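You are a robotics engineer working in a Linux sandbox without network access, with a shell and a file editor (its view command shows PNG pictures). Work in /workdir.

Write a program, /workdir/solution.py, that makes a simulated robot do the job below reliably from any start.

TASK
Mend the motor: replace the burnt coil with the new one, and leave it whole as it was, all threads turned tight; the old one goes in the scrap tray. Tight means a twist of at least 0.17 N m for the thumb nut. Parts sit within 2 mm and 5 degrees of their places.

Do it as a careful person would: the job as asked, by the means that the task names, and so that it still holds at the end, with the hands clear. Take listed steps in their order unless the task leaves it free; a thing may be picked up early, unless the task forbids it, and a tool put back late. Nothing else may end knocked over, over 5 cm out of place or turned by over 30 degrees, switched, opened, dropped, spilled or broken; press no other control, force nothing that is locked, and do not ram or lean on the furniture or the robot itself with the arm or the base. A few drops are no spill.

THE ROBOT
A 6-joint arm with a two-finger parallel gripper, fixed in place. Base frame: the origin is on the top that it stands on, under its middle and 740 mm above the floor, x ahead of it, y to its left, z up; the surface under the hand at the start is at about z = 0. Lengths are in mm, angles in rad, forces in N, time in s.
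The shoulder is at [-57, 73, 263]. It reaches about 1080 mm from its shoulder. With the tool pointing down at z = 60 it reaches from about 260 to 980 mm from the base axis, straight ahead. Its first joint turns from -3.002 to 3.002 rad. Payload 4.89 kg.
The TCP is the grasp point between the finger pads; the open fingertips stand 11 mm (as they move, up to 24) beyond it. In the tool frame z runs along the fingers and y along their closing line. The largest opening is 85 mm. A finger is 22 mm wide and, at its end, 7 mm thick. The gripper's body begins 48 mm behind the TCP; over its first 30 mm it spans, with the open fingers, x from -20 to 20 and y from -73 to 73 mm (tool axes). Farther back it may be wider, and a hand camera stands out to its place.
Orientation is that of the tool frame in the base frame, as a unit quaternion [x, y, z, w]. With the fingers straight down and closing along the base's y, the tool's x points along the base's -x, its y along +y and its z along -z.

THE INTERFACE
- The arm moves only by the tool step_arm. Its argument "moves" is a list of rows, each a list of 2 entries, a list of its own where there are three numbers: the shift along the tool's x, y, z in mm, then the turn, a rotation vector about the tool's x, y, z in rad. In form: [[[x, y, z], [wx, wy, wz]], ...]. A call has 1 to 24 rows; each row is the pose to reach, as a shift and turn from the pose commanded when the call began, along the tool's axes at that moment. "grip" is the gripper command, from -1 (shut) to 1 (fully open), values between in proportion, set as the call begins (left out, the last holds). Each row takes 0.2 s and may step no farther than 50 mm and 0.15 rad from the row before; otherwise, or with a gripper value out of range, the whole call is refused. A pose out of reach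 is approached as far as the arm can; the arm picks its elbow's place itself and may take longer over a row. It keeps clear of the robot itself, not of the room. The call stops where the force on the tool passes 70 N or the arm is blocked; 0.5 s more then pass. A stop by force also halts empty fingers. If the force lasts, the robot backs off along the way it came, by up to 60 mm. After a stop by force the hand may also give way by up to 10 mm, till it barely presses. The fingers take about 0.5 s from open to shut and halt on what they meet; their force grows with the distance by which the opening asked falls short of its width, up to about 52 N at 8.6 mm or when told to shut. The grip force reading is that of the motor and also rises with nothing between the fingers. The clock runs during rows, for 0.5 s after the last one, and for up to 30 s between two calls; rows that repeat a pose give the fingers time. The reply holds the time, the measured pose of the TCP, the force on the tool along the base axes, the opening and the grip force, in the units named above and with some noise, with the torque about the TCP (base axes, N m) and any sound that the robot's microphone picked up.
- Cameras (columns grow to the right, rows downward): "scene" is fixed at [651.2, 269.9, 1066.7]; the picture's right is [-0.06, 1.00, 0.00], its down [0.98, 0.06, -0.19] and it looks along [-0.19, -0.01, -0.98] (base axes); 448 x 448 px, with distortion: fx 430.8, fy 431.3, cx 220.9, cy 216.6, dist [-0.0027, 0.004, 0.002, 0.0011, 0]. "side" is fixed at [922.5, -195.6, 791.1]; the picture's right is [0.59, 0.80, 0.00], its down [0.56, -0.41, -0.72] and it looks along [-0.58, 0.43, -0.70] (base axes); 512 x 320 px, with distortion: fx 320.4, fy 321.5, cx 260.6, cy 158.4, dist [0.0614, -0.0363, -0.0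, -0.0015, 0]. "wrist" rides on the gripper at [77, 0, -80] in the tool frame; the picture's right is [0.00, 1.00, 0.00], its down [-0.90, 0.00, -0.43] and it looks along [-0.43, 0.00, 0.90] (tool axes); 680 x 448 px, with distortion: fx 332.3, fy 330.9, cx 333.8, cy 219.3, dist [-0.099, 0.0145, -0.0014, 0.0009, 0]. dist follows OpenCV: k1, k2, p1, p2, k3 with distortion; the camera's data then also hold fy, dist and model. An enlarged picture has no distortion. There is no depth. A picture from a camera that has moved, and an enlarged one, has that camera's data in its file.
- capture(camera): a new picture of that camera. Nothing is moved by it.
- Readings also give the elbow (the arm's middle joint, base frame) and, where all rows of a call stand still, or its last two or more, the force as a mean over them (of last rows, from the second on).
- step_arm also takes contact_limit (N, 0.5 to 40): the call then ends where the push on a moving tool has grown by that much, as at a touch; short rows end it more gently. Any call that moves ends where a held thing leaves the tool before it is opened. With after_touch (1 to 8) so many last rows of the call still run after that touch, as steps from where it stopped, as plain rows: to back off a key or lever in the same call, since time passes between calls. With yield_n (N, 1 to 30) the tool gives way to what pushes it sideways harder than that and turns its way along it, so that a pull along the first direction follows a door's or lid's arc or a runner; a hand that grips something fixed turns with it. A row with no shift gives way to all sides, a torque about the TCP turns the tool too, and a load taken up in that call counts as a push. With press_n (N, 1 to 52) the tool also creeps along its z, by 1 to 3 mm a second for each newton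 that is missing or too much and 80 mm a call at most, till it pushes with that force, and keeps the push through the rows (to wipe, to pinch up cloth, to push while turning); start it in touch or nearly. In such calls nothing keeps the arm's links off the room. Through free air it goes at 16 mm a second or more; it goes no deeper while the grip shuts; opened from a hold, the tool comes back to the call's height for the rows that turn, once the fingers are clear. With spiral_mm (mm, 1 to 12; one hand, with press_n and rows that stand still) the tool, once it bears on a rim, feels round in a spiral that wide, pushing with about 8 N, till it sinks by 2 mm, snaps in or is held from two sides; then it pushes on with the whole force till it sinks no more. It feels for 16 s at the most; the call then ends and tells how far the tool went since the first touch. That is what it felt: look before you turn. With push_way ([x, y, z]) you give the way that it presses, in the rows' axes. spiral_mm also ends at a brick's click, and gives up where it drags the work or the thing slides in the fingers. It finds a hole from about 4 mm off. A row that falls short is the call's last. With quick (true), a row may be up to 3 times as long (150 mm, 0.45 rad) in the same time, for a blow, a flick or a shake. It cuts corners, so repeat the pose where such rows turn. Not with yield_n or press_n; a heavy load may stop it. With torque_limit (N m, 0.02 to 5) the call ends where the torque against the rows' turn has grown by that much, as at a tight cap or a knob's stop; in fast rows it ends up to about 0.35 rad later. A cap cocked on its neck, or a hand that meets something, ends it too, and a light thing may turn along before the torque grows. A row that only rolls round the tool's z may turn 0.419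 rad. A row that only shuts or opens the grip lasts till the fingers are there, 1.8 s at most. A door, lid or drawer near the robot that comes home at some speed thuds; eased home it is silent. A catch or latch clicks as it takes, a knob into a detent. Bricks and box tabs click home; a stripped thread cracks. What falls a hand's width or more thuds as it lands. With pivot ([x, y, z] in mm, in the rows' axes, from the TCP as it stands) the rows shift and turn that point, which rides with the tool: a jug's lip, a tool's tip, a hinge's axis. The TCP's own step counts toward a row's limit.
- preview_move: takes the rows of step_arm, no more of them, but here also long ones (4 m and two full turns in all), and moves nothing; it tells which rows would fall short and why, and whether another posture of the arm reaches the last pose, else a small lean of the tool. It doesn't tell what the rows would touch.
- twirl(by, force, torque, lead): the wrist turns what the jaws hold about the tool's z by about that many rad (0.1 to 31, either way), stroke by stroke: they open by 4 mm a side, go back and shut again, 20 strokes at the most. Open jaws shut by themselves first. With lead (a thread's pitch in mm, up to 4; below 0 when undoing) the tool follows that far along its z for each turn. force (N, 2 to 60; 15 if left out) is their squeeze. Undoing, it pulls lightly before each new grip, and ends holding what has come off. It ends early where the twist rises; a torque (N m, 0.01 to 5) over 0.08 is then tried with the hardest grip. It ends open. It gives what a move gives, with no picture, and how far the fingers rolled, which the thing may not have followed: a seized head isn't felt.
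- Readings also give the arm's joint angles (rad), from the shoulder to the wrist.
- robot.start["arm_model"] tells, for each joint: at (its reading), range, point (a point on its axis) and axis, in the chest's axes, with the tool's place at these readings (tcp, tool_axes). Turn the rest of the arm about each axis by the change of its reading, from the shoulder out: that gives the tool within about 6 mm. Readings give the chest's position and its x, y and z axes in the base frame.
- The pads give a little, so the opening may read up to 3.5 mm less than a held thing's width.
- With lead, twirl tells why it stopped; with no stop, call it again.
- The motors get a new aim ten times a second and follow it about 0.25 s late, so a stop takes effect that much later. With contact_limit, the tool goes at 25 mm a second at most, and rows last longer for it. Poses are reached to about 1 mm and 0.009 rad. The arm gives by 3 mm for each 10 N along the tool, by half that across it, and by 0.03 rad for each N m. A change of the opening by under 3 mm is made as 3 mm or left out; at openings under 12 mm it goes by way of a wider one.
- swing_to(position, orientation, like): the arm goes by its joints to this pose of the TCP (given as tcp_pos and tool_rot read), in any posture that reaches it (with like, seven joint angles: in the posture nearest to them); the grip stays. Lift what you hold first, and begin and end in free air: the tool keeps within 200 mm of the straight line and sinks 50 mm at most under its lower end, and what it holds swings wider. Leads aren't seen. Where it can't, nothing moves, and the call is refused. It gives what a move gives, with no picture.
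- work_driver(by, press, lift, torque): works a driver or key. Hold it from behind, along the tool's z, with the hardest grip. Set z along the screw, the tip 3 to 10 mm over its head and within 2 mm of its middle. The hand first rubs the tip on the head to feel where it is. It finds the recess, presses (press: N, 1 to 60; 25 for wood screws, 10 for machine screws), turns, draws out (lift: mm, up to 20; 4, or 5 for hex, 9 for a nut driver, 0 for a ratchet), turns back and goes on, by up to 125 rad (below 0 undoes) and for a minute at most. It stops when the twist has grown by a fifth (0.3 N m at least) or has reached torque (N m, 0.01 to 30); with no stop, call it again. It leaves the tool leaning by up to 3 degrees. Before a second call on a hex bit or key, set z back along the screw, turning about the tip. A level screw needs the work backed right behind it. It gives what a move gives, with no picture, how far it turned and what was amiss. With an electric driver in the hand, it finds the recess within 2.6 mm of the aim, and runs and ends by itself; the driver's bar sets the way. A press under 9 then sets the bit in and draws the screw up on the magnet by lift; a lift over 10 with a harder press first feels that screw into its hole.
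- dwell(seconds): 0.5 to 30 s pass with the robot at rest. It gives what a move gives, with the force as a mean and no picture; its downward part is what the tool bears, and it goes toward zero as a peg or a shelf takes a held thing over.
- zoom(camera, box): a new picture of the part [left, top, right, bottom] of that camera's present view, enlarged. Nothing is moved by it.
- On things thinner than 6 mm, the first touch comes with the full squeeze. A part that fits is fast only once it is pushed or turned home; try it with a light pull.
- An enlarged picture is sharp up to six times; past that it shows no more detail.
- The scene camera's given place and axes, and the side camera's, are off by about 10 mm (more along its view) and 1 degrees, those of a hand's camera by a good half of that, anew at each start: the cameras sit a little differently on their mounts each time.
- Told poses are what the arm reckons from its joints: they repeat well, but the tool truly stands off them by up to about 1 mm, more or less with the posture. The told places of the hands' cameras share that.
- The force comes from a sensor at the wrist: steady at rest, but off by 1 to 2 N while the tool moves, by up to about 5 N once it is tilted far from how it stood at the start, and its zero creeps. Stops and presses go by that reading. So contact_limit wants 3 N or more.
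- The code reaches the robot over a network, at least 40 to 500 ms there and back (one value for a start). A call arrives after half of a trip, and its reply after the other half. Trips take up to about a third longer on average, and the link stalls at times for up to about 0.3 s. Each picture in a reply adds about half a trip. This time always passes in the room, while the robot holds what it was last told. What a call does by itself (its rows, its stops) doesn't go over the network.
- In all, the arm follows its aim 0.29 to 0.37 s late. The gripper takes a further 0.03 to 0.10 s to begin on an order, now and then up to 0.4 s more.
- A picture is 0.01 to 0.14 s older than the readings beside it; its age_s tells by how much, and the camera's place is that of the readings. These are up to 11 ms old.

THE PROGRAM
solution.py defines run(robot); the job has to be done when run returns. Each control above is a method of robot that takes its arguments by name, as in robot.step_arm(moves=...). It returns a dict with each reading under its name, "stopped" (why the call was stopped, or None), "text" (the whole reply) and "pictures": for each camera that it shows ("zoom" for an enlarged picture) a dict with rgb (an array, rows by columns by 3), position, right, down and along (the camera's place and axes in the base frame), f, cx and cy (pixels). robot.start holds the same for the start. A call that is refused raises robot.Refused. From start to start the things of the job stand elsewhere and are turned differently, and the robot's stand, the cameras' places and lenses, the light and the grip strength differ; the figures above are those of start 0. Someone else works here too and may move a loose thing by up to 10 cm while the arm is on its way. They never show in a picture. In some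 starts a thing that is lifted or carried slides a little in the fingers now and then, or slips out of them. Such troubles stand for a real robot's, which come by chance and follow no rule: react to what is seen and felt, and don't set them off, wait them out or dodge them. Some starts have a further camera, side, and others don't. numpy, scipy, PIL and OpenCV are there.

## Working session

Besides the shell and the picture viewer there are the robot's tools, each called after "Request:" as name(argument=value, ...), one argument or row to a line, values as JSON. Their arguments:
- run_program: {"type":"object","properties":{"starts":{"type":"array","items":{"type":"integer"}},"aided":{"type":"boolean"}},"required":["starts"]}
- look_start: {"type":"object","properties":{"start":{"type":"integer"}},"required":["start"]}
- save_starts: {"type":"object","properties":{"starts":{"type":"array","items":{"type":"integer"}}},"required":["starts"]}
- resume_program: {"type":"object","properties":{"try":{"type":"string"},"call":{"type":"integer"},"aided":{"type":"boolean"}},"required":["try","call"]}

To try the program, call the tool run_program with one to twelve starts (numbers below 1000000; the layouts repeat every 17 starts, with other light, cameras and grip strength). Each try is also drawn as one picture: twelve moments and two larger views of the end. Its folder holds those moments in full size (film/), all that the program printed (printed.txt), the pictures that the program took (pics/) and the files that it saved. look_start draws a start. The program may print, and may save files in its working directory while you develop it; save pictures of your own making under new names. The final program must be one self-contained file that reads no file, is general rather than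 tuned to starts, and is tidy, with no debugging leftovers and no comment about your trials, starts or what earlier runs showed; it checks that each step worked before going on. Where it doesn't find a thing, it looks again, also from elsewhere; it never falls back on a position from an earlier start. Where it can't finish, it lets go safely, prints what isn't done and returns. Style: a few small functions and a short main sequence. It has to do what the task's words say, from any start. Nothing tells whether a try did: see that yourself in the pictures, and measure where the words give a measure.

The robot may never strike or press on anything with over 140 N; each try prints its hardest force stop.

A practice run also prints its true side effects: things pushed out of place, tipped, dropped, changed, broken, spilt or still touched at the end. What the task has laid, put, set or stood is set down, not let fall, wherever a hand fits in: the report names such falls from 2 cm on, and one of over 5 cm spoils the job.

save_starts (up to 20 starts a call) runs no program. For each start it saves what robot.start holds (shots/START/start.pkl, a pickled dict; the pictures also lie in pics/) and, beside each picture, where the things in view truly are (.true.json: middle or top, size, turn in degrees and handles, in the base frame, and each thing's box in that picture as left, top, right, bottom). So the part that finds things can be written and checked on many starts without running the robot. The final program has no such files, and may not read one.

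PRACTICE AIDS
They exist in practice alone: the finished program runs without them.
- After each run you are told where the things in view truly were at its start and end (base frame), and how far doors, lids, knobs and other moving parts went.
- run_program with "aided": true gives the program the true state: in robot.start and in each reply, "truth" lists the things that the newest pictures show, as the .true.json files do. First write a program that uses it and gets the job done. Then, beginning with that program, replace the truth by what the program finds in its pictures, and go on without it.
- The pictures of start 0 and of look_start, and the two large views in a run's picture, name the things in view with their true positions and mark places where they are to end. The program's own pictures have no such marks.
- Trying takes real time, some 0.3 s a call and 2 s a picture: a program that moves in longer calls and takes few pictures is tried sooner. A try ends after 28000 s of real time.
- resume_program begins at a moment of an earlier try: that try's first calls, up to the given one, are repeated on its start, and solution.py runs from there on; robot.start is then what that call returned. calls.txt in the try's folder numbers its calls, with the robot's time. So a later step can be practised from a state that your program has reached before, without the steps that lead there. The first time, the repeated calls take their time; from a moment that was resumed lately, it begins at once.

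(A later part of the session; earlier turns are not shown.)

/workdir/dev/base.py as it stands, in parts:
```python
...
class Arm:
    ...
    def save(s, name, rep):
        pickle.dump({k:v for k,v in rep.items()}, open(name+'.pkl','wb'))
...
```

Request:
run_program(
  starts=[1047,1048,1049,1050,1051,1053,1054,1055,1056,1057,1058,1059],
  aided=false,
)

```text
start 1047: the program ran to its end; ended at 1176 s after 537 calls; force stops 0; side effects: none; picture: runs/077_start1047/film.png
truly, at the start (base frame, mm): new coil middle [682.0, 119.0, 20.0], turned -68.0 degrees; motor cover middle [500.0, 150.0, 81.0], turned 0.0 degrees; thumb nut middle [454.0, 150.0, 93.0], turned 0.0 degrees; thumb nut middle [546.0, 150.0, 93.0], turned 0.0 degrees; fan propeller middle [499.0, 164.0, 134.0], turned 0.0 degrees; burnt coil middle [500.0, 150.0, 58.0], turned 0.0 degrees; motor scrap top [883.0, 229.0, 4.0], turned -18.0 degrees; fan motor leaflet middle [499.0, 453.0, 133.0], turned 8.0 degrees
truly, at the end (base frame, mm): new coil middle [500.0, 150.0, 58.0], turned -68.0 degrees; motor cover middle [500.0, 150.0, 81.0], turned 0.0 degrees; thumb nut middle [454.0, 150.0, 93.0], turned -129.0 degrees; thumb nut middle [546.0, 150.0, 93.0], turned -127.0 degrees; fan propeller middle [499.0, 164.0, 134.0], turned 0.0 degrees; burnt coil middle [883.0, 229.0, 24.0], turned 0.0 degrees; motor scrap top [883.0, 229.0, 4.0], turned -18.0 degrees; scrap tray middle [883.0, 229.0, 13.0], turned -18.0 degrees; rotor stand middle [690.0, 260.0, 8.0], turned 0.0 degrees; washer rest middle [860.0, -90.0, 7.0], turned -9.0 degrees
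The thumb nuts took a twist of 0.43 and 0.44 N m.
The motor is mended.

start 1048: the program ran to its end; ended at 4321 s after 978 calls; force stops 0; side effects: motor cover on the floor; picture: runs/077_start1048/film.png
truly, at the start (base frame, mm): new coil middle [506.0, 97.0, 20.0], turned -36.0 degrees; motor cover middle [500.0, 250.0, 81.0], turned 0.0 degrees; thumb nut middle [454.0, 250.0, 93.0], turned 0.0 degrees; thumb nut middle [546.0, 250.0, 93.0], turned 0.0 degrees; fan propeller middle [499.0, 264.0, 134.0], turned 0.0 degrees; burnt coil middle [500.0, 250.0, 58.0], turned 0.0 degrees; motor scrap top [796.0, 198.0, 4.0], turned 8.0 degrees; fan motor leaflet middle [405.0, 522.0, 133.0], turned 10.0 degrees; rotor stand middle [690.0, 360.0, 8.0], turned 0.0 degrees
truly, at the end (base frame, mm): motor rotor middle [500.0, 250.0, 86.0], turned 1.0 degrees; new coil middle [500.0, 250.0, 58.0], turned -20.0 degrees; motor cover middle [875.0, -246.0, -722.0], turned -37.0 degrees; thumb nut middle [580.0, 145.0, 8.0], turned -113.0 degrees; thumb nut middle [640.0, 250.0, 8.0], turned -67.0 degrees; fan propeller middle [654.0, 39.0, 18.0], turned 0.0 degrees; burnt coil middle [797.0, 198.0, 24.0], turned 4.0 degrees; motor scrap top [796.0, 198.0, 4.0], turned 8.0 degrees; fan motor leaflet middle [405.0, 522.0, 133.0], turned 10.0 degrees; rotor stand middle [690.0, 360.0, 8.0], turned 0.0 degrees
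Trouble: the cover slipped out of the fingers.
Trouble: the cover slipped out of the fingers.
Trouble: the cover was not found.
Trouble: the cover was not found.
Trouble: the cover was not found.
Trouble: the cover was not found.
Trouble: the cover was not found.
Trouble: the cover was not found.
Trouble: the cover is not where it was.
Trouble: the cover was not found.
Trouble: the cover was not found.
Trouble: the cover was not found.
Trouble: the cover was not found.
Not done: fitting the cover; fitting a thumb nut; fitting a thumb nut; tightening the thumb nuts; fitting the propeller; seeing that the burnt coil rests flat in the tray.

start 1049: the program ran to its end; ended at 1032 s after 564 calls; force stops 0; side effects: none; picture: runs/077_start1049/film.png
truly, at the start (base frame, mm): new coil middle [625.0, 271.0, 20.0], turned 59.0 degrees; motor cover middle [450.0, 250.0, 81.0], turned 0.0 degrees; thumb nut middle [404.0, 250.0, 93.0], turned 0.0 degrees; thumb nut middle [496.0, 250.0, 93.0], turned 0.0 degrees; fan propeller middle [449.0, 264.0, 134.0], turned 0.0 degrees; burnt coil middle [450.0, 250.0, 58.0], turned 0.0 degrees; motor scrap top [833.0, 241.0, 4.0], turned 37.0 degrees; pivot block middle [310.0, -70.0, 15.0], turned -14.0 degrees
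truly, at the end (base frame, mm): new coil middle [450.0, 250.0, 58.0], turned 60.0 degrees; motor cover middle [450.0, 250.0, 81.0], turned 0.0 degrees; thumb nut middle [404.0, 250.0, 93.0], turned -133.0 degrees; thumb nut middle [496.0, 250.0, 93.0], turned -130.0 degrees; fan propeller middle [449.0, 264.0, 134.0], turned 0.0 degrees; burnt coil middle [833.0, 242.0, 24.0], turned 0.0 degrees; motor scrap top [833.0, 241.0, 4.0], turned 37.0 degrees; scrap tray middle [833.0, 241.0, 13.0], turned 37.0 degrees; washer rest middle [810.0, 10.0, 7.0], turned -9.0 degrees; rotor stand middle [640.0, 360.0, 8.0], turned 0.0 degrees
The thumb nuts took a twist of 0.42 and 0.44 N m.
The motor is mended.

start 1050: the program ran to its end; ended at 1044 s after 571 calls; force stops 0; side effects: none; picture: runs/077_start1050/film.png
truly, at the start (base frame, mm): new coil middle [512.0, 58.0, 20.0], turned -63.0 degrees; motor cover middle [350.0, 250.0, 81.0], turned 0.0 degrees; thumb nut middle [304.0, 250.0, 93.0], turned 0.0 degrees; thumb nut middle [396.0, 250.0, 93.0], turned 0.0 degrees; fan propeller middle [349.0, 264.0, 134.0], turned 0.0 degrees; burnt coil middle [350.0, 250.0, 58.0], turned 0.0 degrees; motor scrap top [614.0, 185.0, 4.0], turned -177.0 degrees; fan motor leaflet middle [277.0, 560.0, 133.0], turned 11.0 degrees
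truly, at the end (base frame, mm): new coil middle [350.0, 250.0, 58.0], turned -63.0 degrees; motor cover middle [350.0, 250.0, 81.0], turned 0.0 degrees; thumb nut middle [304.0, 250.0, 93.0], turned -161.0 degrees; thumb nut middle [396.0, 250.0, 93.0], turned -132.0 degrees; fan propeller middle [349.0, 264.0, 134.0], turned 0.0 degrees; burnt coil middle [614.0, 186.0, 24.0], turned 0.0 degrees; motor scrap top [614.0, 185.0, 4.0], turned -177.0 degrees; scrap tray middle [614.0, 185.0, 13.0], turned -177.0 degrees; washer rest middle [710.0, 10.0, 7.0], turned -9.0 degrees; rotor stand middle [540.0, 360.0, 8.0], turned 0.0 degrees
Trouble: the thumb nut is not where it was.
The thumb nuts took a twist of 0.47 and 0.44 N m.
The motor is mended.

start 1051: the program ran to its end; ended at 1155 s after 573 calls; force stops 0; side effects: none; picture: runs/077_start1051/film.png
truly, at the start (base frame, mm): new coil middle [513.0, 111.0, 20.0], turned -18.0 degrees; motor cover middle [350.0, 200.0, 81.0], turned 0.0 degrees; thumb nut middle [304.0, 200.0, 93.0], turned 0.0 degrees; thumb nut middle [396.0, 200.0, 93.0], turned 0.0 degrees; fan propeller middle [349.0, 214.0, 134.0], turned 0.0 degrees; motor scrap top [722.0, 211.0, 4.0], turned 4.0 degrees; washer rest middle [710.0, -40.0, 7.0], turned -9.0 degrees; scrap tray middle [722.0, 211.0, 13.0], turned 4.0 degrees; rotor stand middle [540.0, 310.0, 8.0], turned 0.0 degrees
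truly, at the end (base frame, mm): new coil middle [350.0, 200.0, 58.0], turned -15.0 degrees; motor cover middle [350.0, 200.0, 81.0], turned 0.0 degrees; thumb nut middle [304.0, 200.0, 93.0], turned -121.0 degrees; thumb nut middle [396.0, 200.0, 93.0], turned -133.0 degrees; fan propeller middle [349.0, 214.0, 134.0], turned 0.0 degrees; burnt coil middle [723.0, 210.0, 24.0], turned 0.0 degrees; motor scrap top [722.0, 211.0, 4.0], turned 4.0 degrees; scrap tray middle [722.0, 211.0, 13.0], turned 4.0 degrees; washer rest middle [710.0, -40.0, 7.0], turned -9.0 degrees; rotor stand middle [540.0, 310.0, 8.0], turned 0.0 degrees
Trouble: the cover is not where it was.
The thumb nuts took a twist of 0.46 and 0.46 N m.
The motor is mended.

start 1053: the program ran to its end; ended at 997 s after 566 calls; force stops 0; side effects: none; picture: runs/077_start1053/film.png
truly, at the start (base frame, mm): new coil middle [644.0, 224.0, 20.0], turned -114.0 degrees; motor cover middle [500.0, 200.0, 81.0], turned 0.0 degrees; thumb nut middle [454.0, 200.0, 93.0], turned 0.0 degrees; thumb nut middle [546.0, 200.0, 93.0], turned 0.0 degrees; fan propeller middle [499.0, 214.0, 134.0], turned 0.0 degrees; burnt coil middle [500.0, 200.0, 58.0], turned 0.0 degrees; motor scrap top [847.0, 320.0, 4.0], turned 15.0 degrees; fan motor leaflet middle [439.0, 479.0, 133.0], turned 8.0 degrees
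truly, at the end (base frame, mm): new coil middle [500.0, 200.0, 58.0], turned -114.0 degrees; motor cover middle [500.0, 200.0, 81.0], turned 0.0 degrees; thumb nut middle [454.0, 200.0, 93.0], turned -134.0 degrees; thumb nut middle [546.0, 200.0, 93.0], turned -132.0 degrees; fan propeller middle [499.0, 214.0, 134.0], turned 0.0 degrees; burnt coil middle [846.0, 321.0, 24.0], turned 0.0 degrees; motor scrap top [847.0, 320.0, 4.0], turned 15.0 degrees; scrap tray middle [847.0, 320.0, 13.0], turned 15.0 degrees; rotor stand middle [690.0, 310.0, 8.0], turned 0.0 degrees; washer rest middle [860.0, -40.0, 7.0], turned -9.0 degrees
The thumb nuts took a twist of 0.51 and 0.45 N m.
The motor is mended.

start 1054: the program ran to its end; ended at 1035 s after 599 calls; force stops 0; side effects: none; picture: runs/077_start1054/film.png
truly, at the start (base frame, mm): new coil middle [461.0, 218.0, 20.0], turned 20.0 degrees; motor cover middle [300.0, 200.0, 81.0], turned 0.0 degrees; thumb nut middle [254.0, 200.0, 93.0], turned 0.0 degrees; thumb nut middle [346.0, 200.0, 93.0], turned 0.0 degrees; fan propeller middle [299.0, 214.0, 134.0], turned 0.0 degrees; burnt coil middle [300.0, 200.0, 58.0], turned 0.0 degrees; motor scrap top [699.0, 188.0, 4.0], turned -34.0 degrees; fan motor leaflet middle [252.0, 496.0, 133.0], turned -10.0 degrees
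truly, at the end (base frame, mm): new coil middle [300.0, 200.0, 58.0], turned 20.0 degrees; motor cover middle [300.0, 200.0, 81.0], turned 0.0 degrees; thumb nut middle [254.0, 200.0, 93.0], turned -130.0 degrees; thumb nut middle [346.0, 200.0, 93.0], turned -173.0 degrees; fan propeller middle [299.0, 214.0, 134.0], turned 0.0 degrees; burnt coil middle [699.0, 187.0, 24.0], turned 0.0 degrees; motor scrap top [699.0, 188.0, 4.0], turned -34.0 degrees; scrap tray middle [699.0, 188.0, 13.0], turned -34.0 degrees; washer rest middle [660.0, -40.0, 7.0], turned -9.0 degrees; rotor stand middle [490.0, 310.0, 8.0], turned 0.0 degrees
Trouble: the thumb nut slipped out of the fingers.
The thumb nuts took a twist of 0.43 and 0.43 N m.
The motor is mended.

start 1055: the program ran to its end; ended at 1070 s after 578 calls; force stops 0; side effects: none; picture: runs/077_start1055/film.png
truly, at the start (base frame, mm): new coil middle [619.0, 125.0, 20.0], turned -139.0 degrees; motor cover middle [400.0, 200.0, 81.0], turned 0.0 degrees; thumb nut middle [354.0, 200.0, 93.0], turned 0.0 degrees; thumb nut middle [446.0, 200.0, 93.0], turned 0.0 degrees; fan propeller middle [399.0, 214.0, 134.0], turned 0.0 degrees; burnt coil middle [400.0, 200.0, 58.0], turned 0.0 degrees; motor scrap top [782.0, 161.0, 4.0], turned 13.0 degrees; washer rest middle [760.0, -40.0, 7.0], turned -9.0 degrees; scrap tray middle [782.0, 161.0, 13.0], turned 13.0 degrees
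truly, at the end (base frame, mm): new coil middle [400.0, 200.0, 58.0], turned -139.0 degrees; motor cover middle [400.0, 200.0, 81.0], turned 0.0 degrees; thumb nut middle [354.0, 200.0, 93.0], turned -82.0 degrees; thumb nut middle [446.0, 200.0, 93.0], turned 42.0 degrees; fan propeller middle [399.0, 214.0, 134.0], turned 0.0 degrees; burnt coil middle [782.0, 160.0, 24.0], turned 0.0 degrees; motor scrap top [782.0, 161.0, 4.0], turned 13.0 degrees; scrap tray middle [782.0, 161.0, 13.0], turned 13.0 degrees; washer rest middle [760.0, -40.0, 7.0], turned -9.0 degrees; rotor stand middle [590.0, 310.0, 8.0], turned 0.0 degrees
Trouble: the thumb nut slipped out of the fingers.
Trouble: the fingers missed the thumb nut.
The thumb nuts took a twist of 0.43 and 0.47 N m.
The motor is mended.

start 1056: the program ran to its end; ended at 1161 s after 568 calls; force stops 0; side effects: none; picture: runs/077_start1056/film.png
truly, at the start (base frame, mm): new coil middle [558.0, 229.0, 20.0], turned 166.0 degrees; motor cover middle [400.0, 200.0, 81.0], turned 0.0 degrees; thumb nut middle [354.0, 200.0, 93.0], turned 0.0 degrees; thumb nut middle [446.0, 200.0, 93.0], turned 0.0 degrees; fan propeller middle [399.0, 214.0, 134.0], turned 0.0 degrees; motor scrap top [695.0, 152.0, 4.0], turned 11.0 degrees
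truly, at the end (base frame, mm): new coil middle [400.0, 200.0, 58.0], turned 166.0 degrees; motor cover middle [400.0, 200.0, 81.0], turned -1.0 degrees; thumb nut middle [354.0, 200.0, 93.0], turned -137.0 degrees; thumb nut middle [446.0, 200.0, 93.0], turned -101.0 degrees; fan propeller middle [399.0, 214.0, 134.0], turned 0.0 degrees; burnt coil middle [696.0, 152.0, 24.0], turned 0.0 degrees; motor scrap top [695.0, 152.0, 4.0], turned 11.0 degrees; scrap tray middle [695.0, 152.0, 13.0], turned 11.0 degrees; washer rest middle [760.0, -40.0, 7.0], turned -9.0 degrees; rotor stand middle [590.0, 310.0, 8.0], turned 0.0 degrees
The thumb nuts took a twist of 0.43 and 0.49 N m.
The motor is mended.

start 1057: the program ran to its end; ended at 1004 s after 540 calls; force stops 0; side effects: none; picture: runs/077_start1057/film.png
truly, at the start (base frame, mm): new coil middle [528.0, 122.0, 20.0], turned -177.0 degrees; motor cover middle [350.0, 200.0, 81.0], turned 0.0 degrees; thumb nut middle [304.0, 200.0, 93.0], turned 0.0 degrees; thumb nut middle [396.0, 200.0, 93.0], turned 0.0 degrees; fan propeller middle [349.0, 214.0, 134.0], turned 0.0 degrees; burnt coil middle [350.0, 200.0, 58.0], turned 0.0 degrees; motor scrap top [701.0, 248.0, 4.0], turned -13.0 degrees; fan motor leaflet middle [350.0, 522.0, 133.0], turned -8.0 degrees; rotor stand middle [540.0, 310.0, 8.0], turned 0.0 degrees; scrap tray middle [701.0, 248.0, 13.0], turned -13.0 degrees
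truly, at the end (base frame, mm): new coil middle [350.0, 200.0, 58.0], turned -177.0 degrees; motor cover middle [350.0, 200.0, 81.0], turned 0.0 degrees; thumb nut middle [304.0, 200.0, 93.0], turned -121.0 degrees; thumb nut middle [396.0, 200.0, 93.0], turned -132.0 degrees; fan propeller middle [349.0, 214.0, 134.0], turned 0.0 degrees; burnt coil middle [702.0, 249.0, 24.0], turned 1.0 degrees; motor scrap top [701.0, 248.0, 4.0], turned -13.0 degrees; scrap tray middle [701.0, 248.0, 13.0], turned -13.0 degrees; rotor stand middle [540.0, 310.0, 8.0], turned 0.0 degrees; washer rest middle [710.0, -40.0, 7.0], turned -9.0 degrees
The thumb nuts took a twist of 0.46 and 0.59 N m.
The motor is mended.

start 1058: the program ran to its end; ended at 1269 s after 835 calls; force stops 0; side effects: none; picture: runs/077_start1058/film.png
truly, at the start (base frame, mm): new coil middle [616.0, 170.0, 20.0], turned -91.0 degrees; motor cover middle [400.0, 250.0, 81.0], turned 0.0 degrees; thumb nut middle [354.0, 250.0, 93.0], turned 0.0 degrees; thumb nut middle [446.0, 250.0, 93.0], turned 0.0 degrees; fan propeller middle [399.0, 264.0, 134.0], turned 0.0 degrees; burnt coil middle [400.0, 250.0, 58.0], turned 0.0 degrees; motor scrap top [785.0, 293.0, 4.0], turned 8.0 degrees; fan motor leaflet middle [349.0, 547.0, 133.0], turned 6.0 degrees
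truly, at the end (base frame, mm): motor rotor middle [400.0, 250.0, 86.0], turned 0.0 degrees; new coil middle [509.0, 199.0, 31.0], turned -104.0 degrees; motor cover middle [600.0, 50.0, 18.0], turned 6.0 degrees; thumb nut middle [540.0, 249.0, 8.0], turned -65.0 degrees; thumb nut middle [520.0, 159.0, 8.0], turned -111.0 degrees; fan propeller middle [409.0, 73.0, 18.0], turned 0.0 degrees; burnt coil middle [785.0, 293.0, 24.0], turned 3.0 degrees; motor scrap top [785.0, 293.0, 4.0], turned 8.0 degrees; rotor stand middle [590.0, 360.0, 8.0], turned 0.0 degrees; scrap tray middle [785.0, 293.0, 13.0], turned 8.0 degrees; fan motor leaflet middle [349.0, 547.0, 133.0], turned 6.0 degrees
Trouble: the new coil slipped out of the fingers.
Trouble: the new coil is not where it was.
Trouble: the new coil was not found.
Trouble: the new coil was not found.
Trouble: the new coil is not where it was.
Trouble: the new coil is out of reach.
Trouble: the new coil was not found.
Trouble: the new coil is not where it was.
Trouble: the new coil was not found.
Trouble: the new coil is not where it was.
Trouble: the new coil was not found.
Trouble: the new coil was not found.
Not done: fitting the new coil; fitting the cover; fitting a thumb nut; fitting a thumb nut; tightening the thumb nuts; fitting the propeller; seeing that the burnt coil rests flat in the tray.

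start 1059: the program ran to its end; ended at 996 s after 542 calls; force stops 0; side effects: none; picture: runs/077_start1059/film.png
truly, at the start (base frame, mm): motor rotor middle [400.0, 250.0, 86.0], turned 0.0 degrees; new coil middle [599.0, 79.0, 20.0], turned -1.0 degrees; motor cover middle [400.0, 250.0, 81.0], turned 0.0 degrees; thumb nut middle [354.0, 250.0, 93.0], turned 0.0 degrees; thumb nut middle [446.0, 250.0, 93.0], turned 0.0 degrees; fan propeller middle [399.0, 264.0, 134.0], turned 0.0 degrees; burnt coil middle [400.0, 250.0, 58.0], turned 0.0 degrees; motor scrap top [595.0, 202.0, 4.0], turned 0.0 degrees; washer rest middle [760.0, 10.0, 7.0], turned -9.0 degrees; pivot block middle [260.0, -70.0, 15.0], turned -14.0 degrees; scrap tray middle [595.0, 202.0, 13.0], turned 0.0 degrees
truly, at the end (base frame, mm): new coil middle [400.0, 250.0, 58.0], turned 14.0 degrees; motor cover middle [400.0, 250.0, 81.0], turned 0.0 degrees; thumb nut middle [354.0, 250.0, 93.0], turned -82.0 degrees; thumb nut middle [446.0, 250.0, 93.0], turned -171.0 degrees; fan propeller middle [399.0, 264.0, 134.0], turned 0.0 degrees; burnt coil middle [595.0, 203.0, 24.0], turned 0.0 degrees; motor scrap top [595.0, 202.0, 4.0], turned 0.0 degrees; scrap tray middle [595.0, 202.0, 13.0], turned 0.0 degrees; washer rest middle [760.0, 10.0, 7.0], turned -9.0 degrees; rotor stand middle [590.0, 360.0, 8.0], turned 0.0 degrees
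The thumb nuts took a twist of 0.52 and 0.51 N m.
The motor is mended.
```

```bash
cd /workdir; md5sum solution.py final_v4.py; for r in 1048 1058; do ls runs/077_start$r/pics | grep png | sed 's/.png//' | sort -n | head -70 | tr '\n' ' '; echo; done; ls runs/077_start1048/film runs/077_start1058/film
```

```text
7c3350c96bcc4fef7122544ddcf58bef  solution.py
7c3350c96bcc4fef7122544ddcf58bef  final_v4.py
000_scene 000_side 000_wrist 002_wrist 005_wrist 009_wrist 011_wrist 031_wrist 033_wrist 036_wrist 040_wrist 044_wrist 102_wrist 156_wrist 169_wrist 171_zoom 173_zoom 190_wrist 192_zoom 194_zoom 210_zoom 212_zoom 214_zoom 216_zoom 218_wrist 221_wrist 223_zoom 225_zoom 229_wrist 246_zoom 248_zoom 250_wrist 252_zoom 254_zoom 258_wrist 272_wrist 274_zoom 276_zoom 279_wrist 281_wrist 284_zoom 286_zoom 288_zoom 290_zoom 293_wrist 297_wrist 299_zoom 301_zoom 304_zoom 306_zoom 308_wrist 311_zoom 312_zoom 314_zoom 316_zoom 318_wrist 321_zoom 323_zoom 325_wrist 327_zoom 329_zoom 332_zoom 334_zoom 336_wrist 339_wrist 342_zoom 344_zoom 346_zoom 348_zoom 353_wrist 
000_scene 000_side 000_wrist 002_wrist 005_wrist 009_wrist 011_wrist 029_wrist 032_wrist 034_wrist 038_wrist 042_wrist 100_wrist 155_wrist 172_wrist 174_zoom 176_zoom 191_zoom 194_zoom 196_zoom 198_zoom 200_wrist 202_wrist 205_zoom 207_zoom 211_wrist 224_wrist 226_zoom 228_zoom 230_wrist 233_zoom 235_zoom 237_wrist 240_wrist 244_wrist 246_zoom 248_zoom 250_wrist 252_zoom 254_zoom 257_zoom 259_zoom 273_wrist 279_wrist 281_zoom 284_zoom 286_wrist 288_zoom 290_zoom 292_wrist 294_zoom 296_zoom 299_zoom 301_zoom 304_wrist 307_wrist 309_zoom 311_zoom 314_zoom 316_zoom 318_wrist 320_zoom 322_zoom 324_zoom 326_zoom 328_wrist 330_wrist 333_wrist 335_zoom 337_zoom 
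runs/077_start1048/film:
00_0s.png
01_78s.png
02_178s.png
03_279s.png
04_622s.png
05_1030s.png
06_1441s.png
07_2024s.png
08_2826s.png
09_3308s.png
10_3872s.png
11_4321s.png

runs/077_start1058/film:
00_0s.png
01_39s.png
02_91s.png
03_142s.png
04_200s.png
05_283s.png
06_442s.png
07_619s.png
08_766s.png
09_900s.png
10_1113s.png
11_1269s.png
```

View /workdir/runs/077_start1048/film.png

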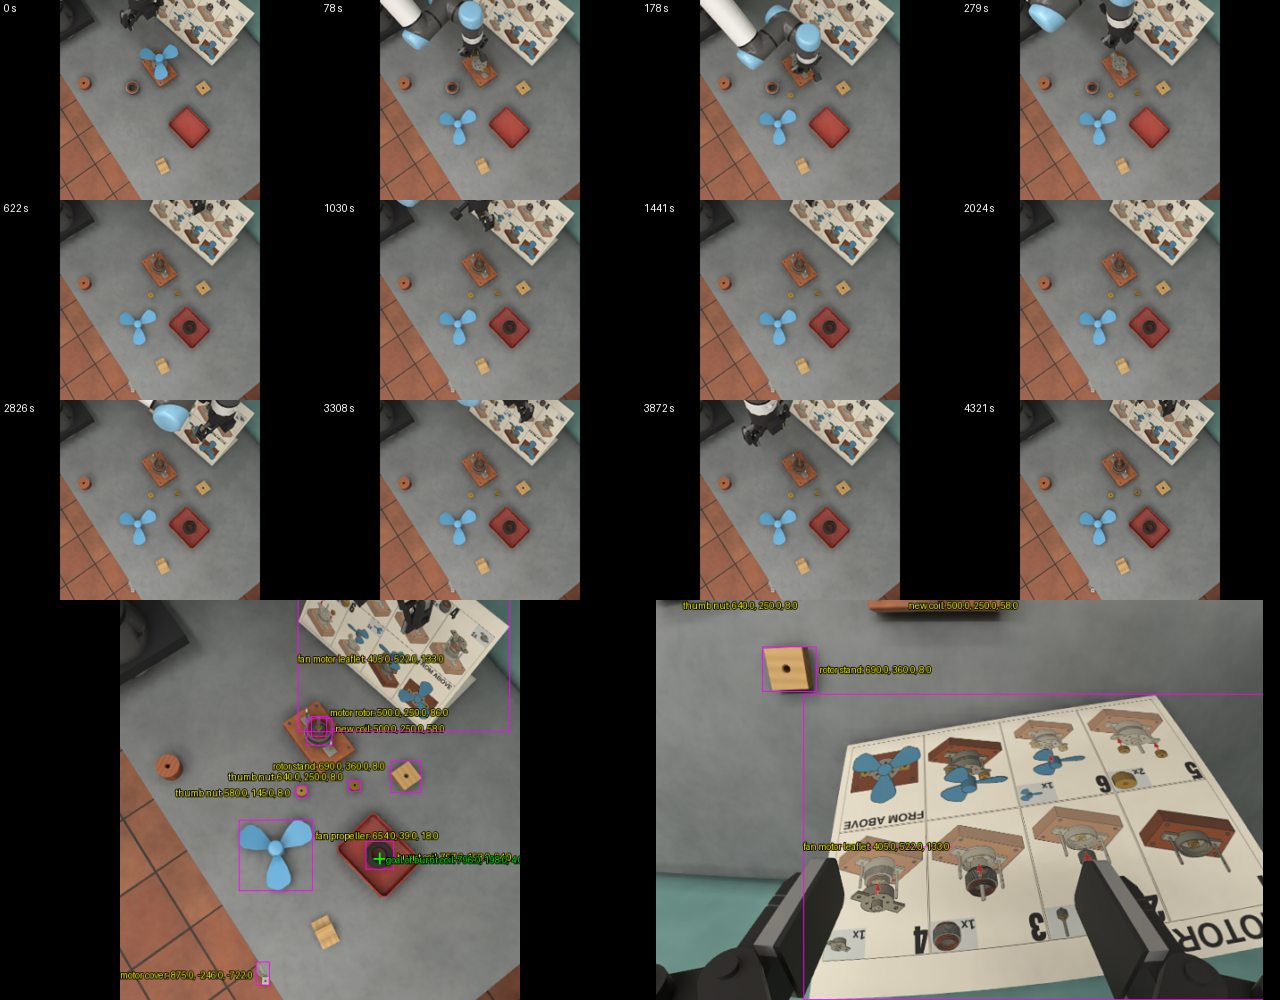

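View /workdir/runs/077_start1058/film.png

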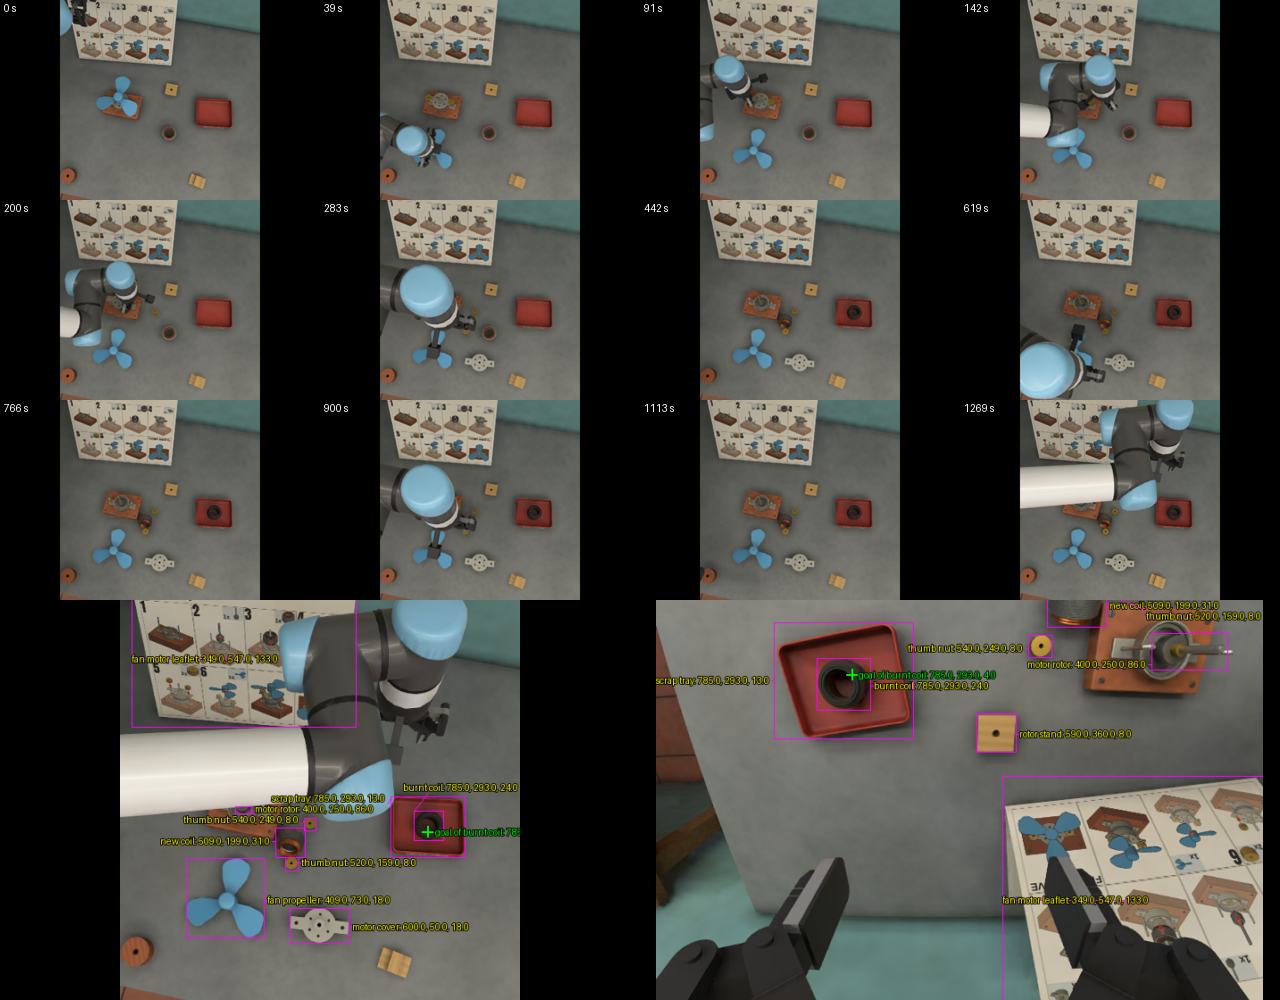

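```bash
cd /workdir; md5sum solution.py final_v4.py; python3 -c "
from PIL import Image, ImageDraw
def mont(run,fs,out):
    ims=[Image.open(f'runs/{run}/pics/{f}.png').convert('RGB').resize((450,297)) for f in fs]
    m=Image.new('RGB',(4*450,((len(fs)+3)//4)*297))
    for k,i in enumerate(ims):
        ImageDraw.Draw(i).text((5,5),fs[k],fill='yellow'); m.paste(i,((k%4)*450,(k//4)*297))
    m.save(out)
mont('077_start1048',['156_wrist','169_wrist','190_wrist','221_wrist','250_wrist','252_zoom','254_zoom','258_wrist','272_wrist','274_zoom','276_zoom','279_wrist'],'/tmp/a.png')
mont('077_start1058',['211_wrist','224_wrist','226_zoom','228_zoom','230_wrist','233_zoom','235_zoom','237_wrist','252_zoom','257_zoom','259_zoom','273_wrist'],'/tmp/b.png')
"; sed -n 220,250p runs/077_start1048/calls.txt | tr '\n' ';'; for f in 258_wrist 272_wrist 274_zoom; do cut -c1-60 runs/077_start1048/pics/$f.json; echo; done
```

```text
7c3350c96bcc4fef7122544ddcf58bef  solution.py
7c3350c96bcc4fef7122544ddcf58bef  final_v4.py
220 443.6 s step_arm;221 444.7 s step_arm;222 446.3 s step_arm;223 447.5 s step_arm;224 449.2 s step_arm;225 450.8 s step_arm;226 452.3 s step_arm;227 453.5 s step_arm;228 455.3 s step_arm;229 456.5 s step_arm;230 457.9 s step_arm;231 459.8 s step_arm;232 459.9 s capture;233 462.4 s step_arm;234 462.5 s zoom;235 464.6 s step_arm;236 464.7 s zoom;237 484.8 s step_arm;238 484.9 s capture;239 509.6 s step_arm;240 509.7 s capture;241 533.0 s step_arm;242 533.1 s zoom;243 534.4 s step_arm;244 534.5 s zoom;245 543.7 s step_arm;246 543.8 s zoom;247 545.5 s step_arm;248 545.7 s zoom;249 556.8 s step_arm;250 560.1 s step_arm;{"position": [409.1, -18.3, 173.5], "right": [0.012, 1.0, 0.

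{"position": [453.8, 100.5, 420.2], "right": [0.0025, 1.0, 0

{"position": [422.4, 340.3, 364.6], "right": [0.0026, 1.0, 0
```

View /tmp/a.png

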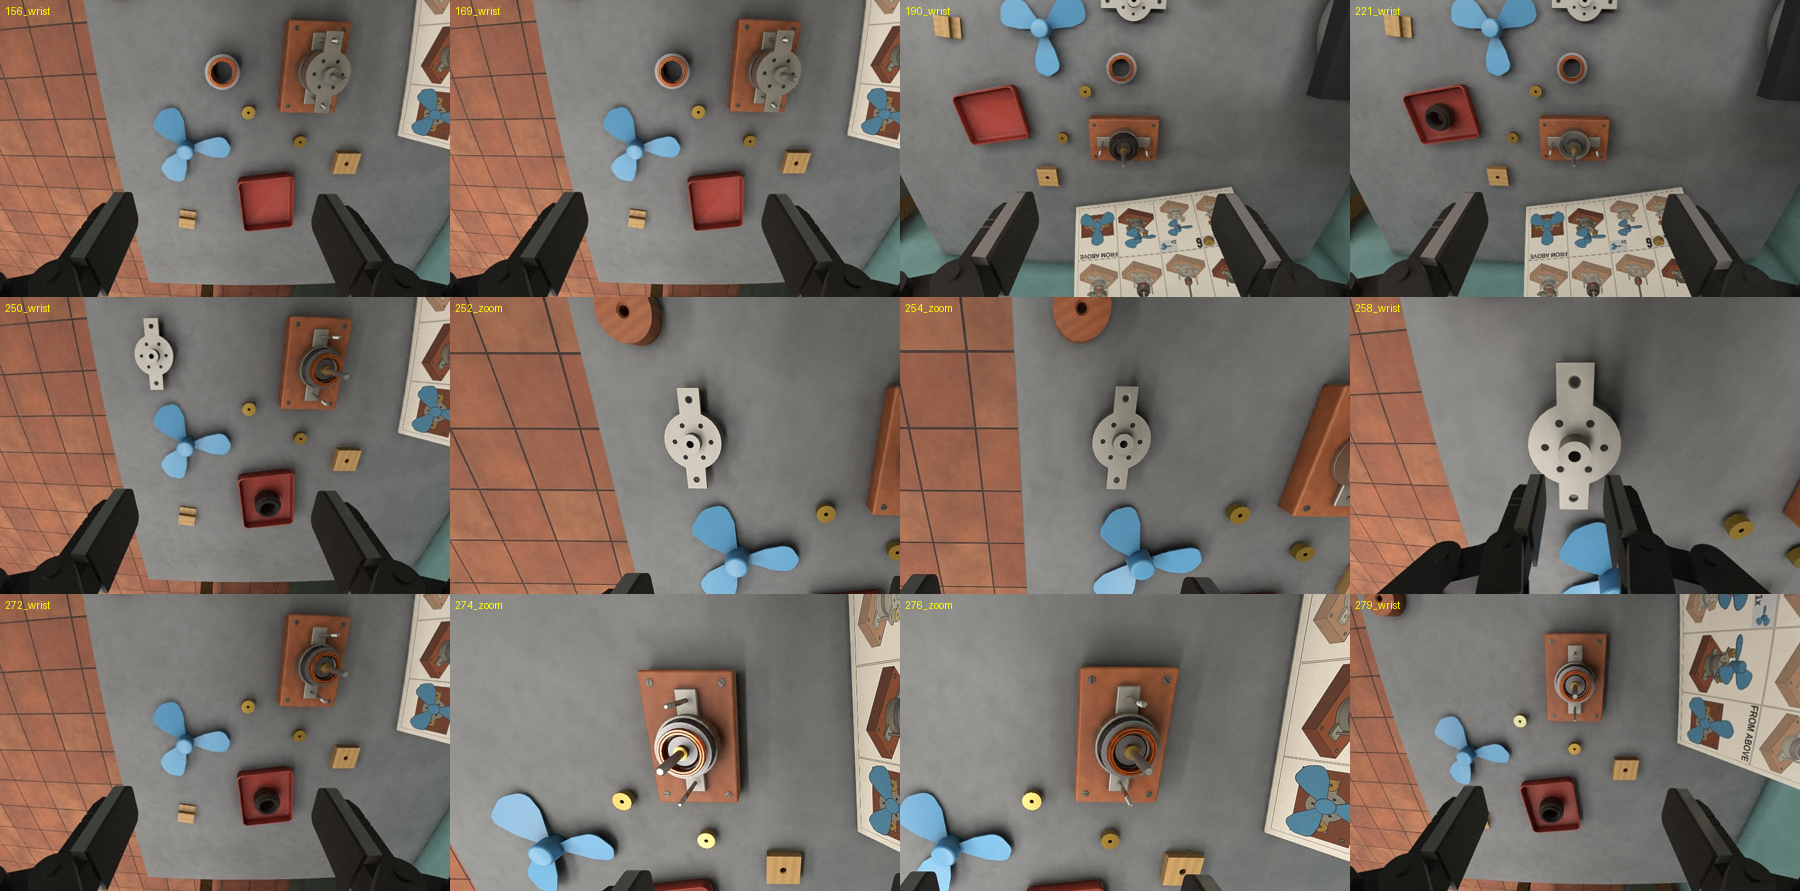

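View /tmp/b.png

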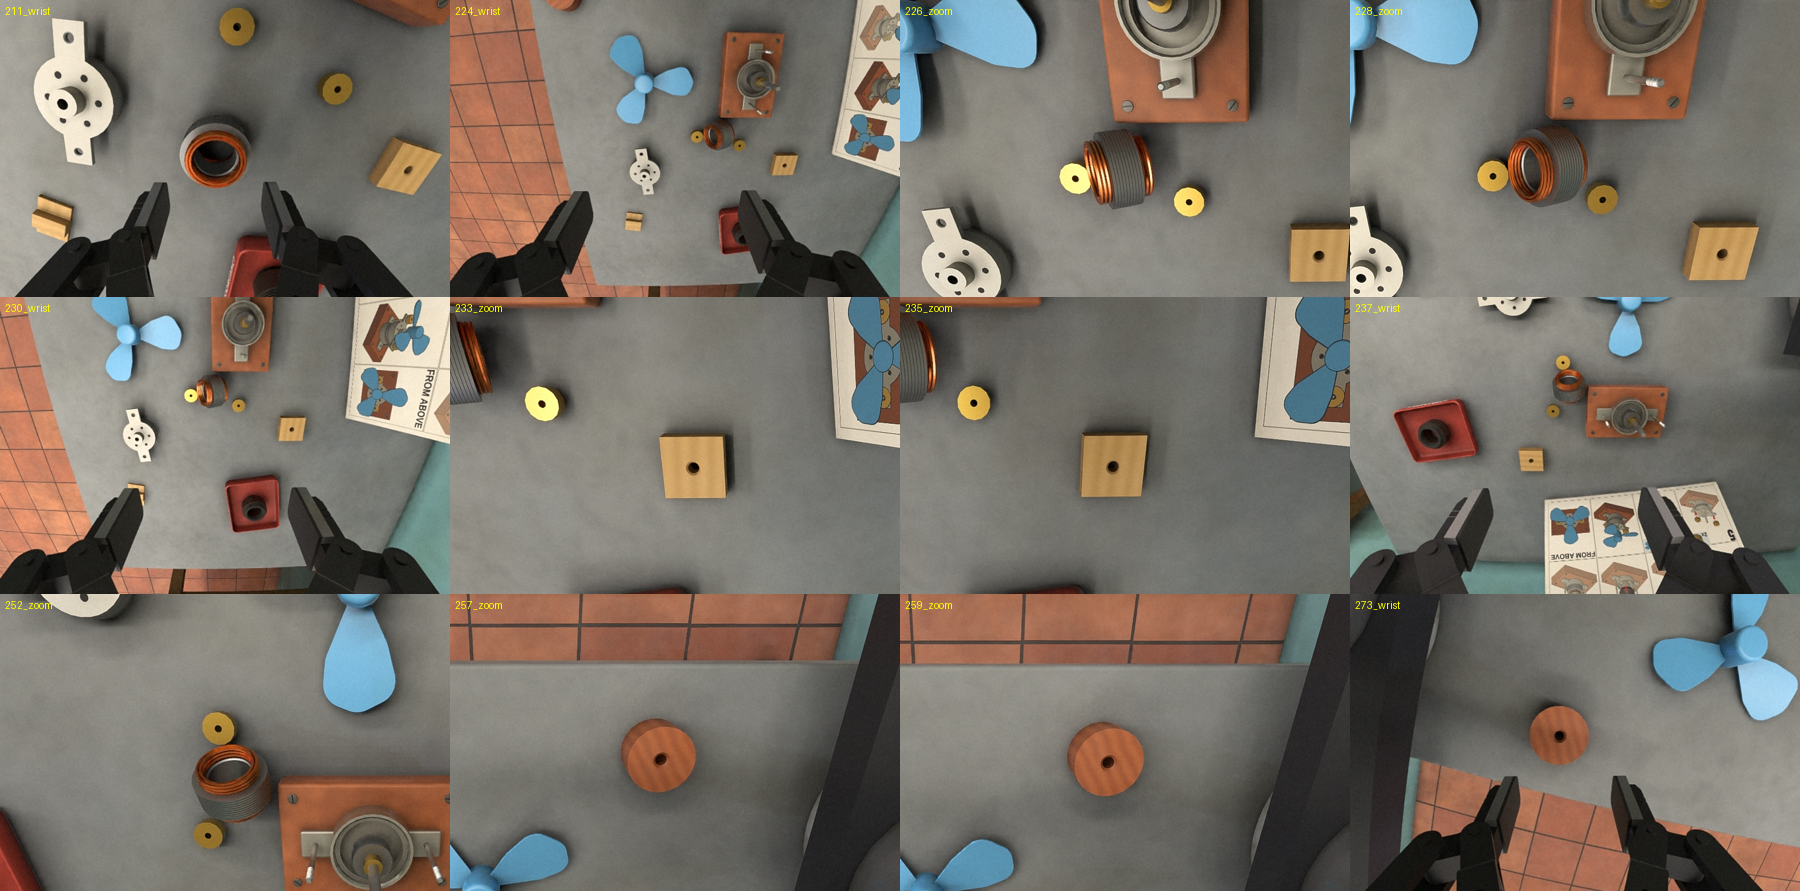

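```bash
cd /workdir; md5sum solution.py final_v4.py; wc -l src/*.py; cat mk.sh; ls dev | head -80
```

```text
7c3350c96bcc4fef7122544ddcf58bef  solution.py
7c3350c96bcc4fef7122544ddcf58bef  final_v4.py
   95 src/a_head.py
  174 src/b_parts.py
  228 src/c_vision.py
  127 src/d_arm.py
  315 src/e_hands.py
  331 src/f_job.py
   77 src/z_dev.py
 1347 total
#!/bin/bash
cd /workdir; python3 -c "
import glob
open('solution.py','w').write('\n\n\n'.join(open(f).read().strip('\n') for f in sorted(glob.glob('src/[a-f]_*.py')))+'\n')"
[ "$1" = final ] || cat src/z_dev.py $1 >> solution.py
python3 -c "import runpy,os; os.chdir('/tmp'); runpy.run_path('/workdir/solution.py')"; wc -l solution.py; md5sum solution.py; date
arm.py
base.py
cal.pkl
cal.py
curves.py
data.py
drill.py
drops.py
dsum.sh
ed.py
ex1.py
ex10.py
ex11.py
ex12.py
ex13.py
ex14.py
ex15.py
ex2.py
ex3.py
ex4.py
ex5.py
ex6.py
ex7.py
ex8.py
ex9.py
flip.py
geo.py
mkres.py
mont.py
peek.py
probe2.py
rbase.py
rep.py
res.py
side.py
sum.sh
t1.py
t2.py
t3.py
t4.py
t5.py
table52.py
table62.py
vis0.py
x1.py
x10.py
x11.py
x12.py
x13.py
x14.py
x15.py
x16.py
x17.py
x18.py
x19.py
x2.py
x3.py
x4.py
x5.py
x6.py
x7.py
x8.py
x8_base.py
x9.py
x9_base.py
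```

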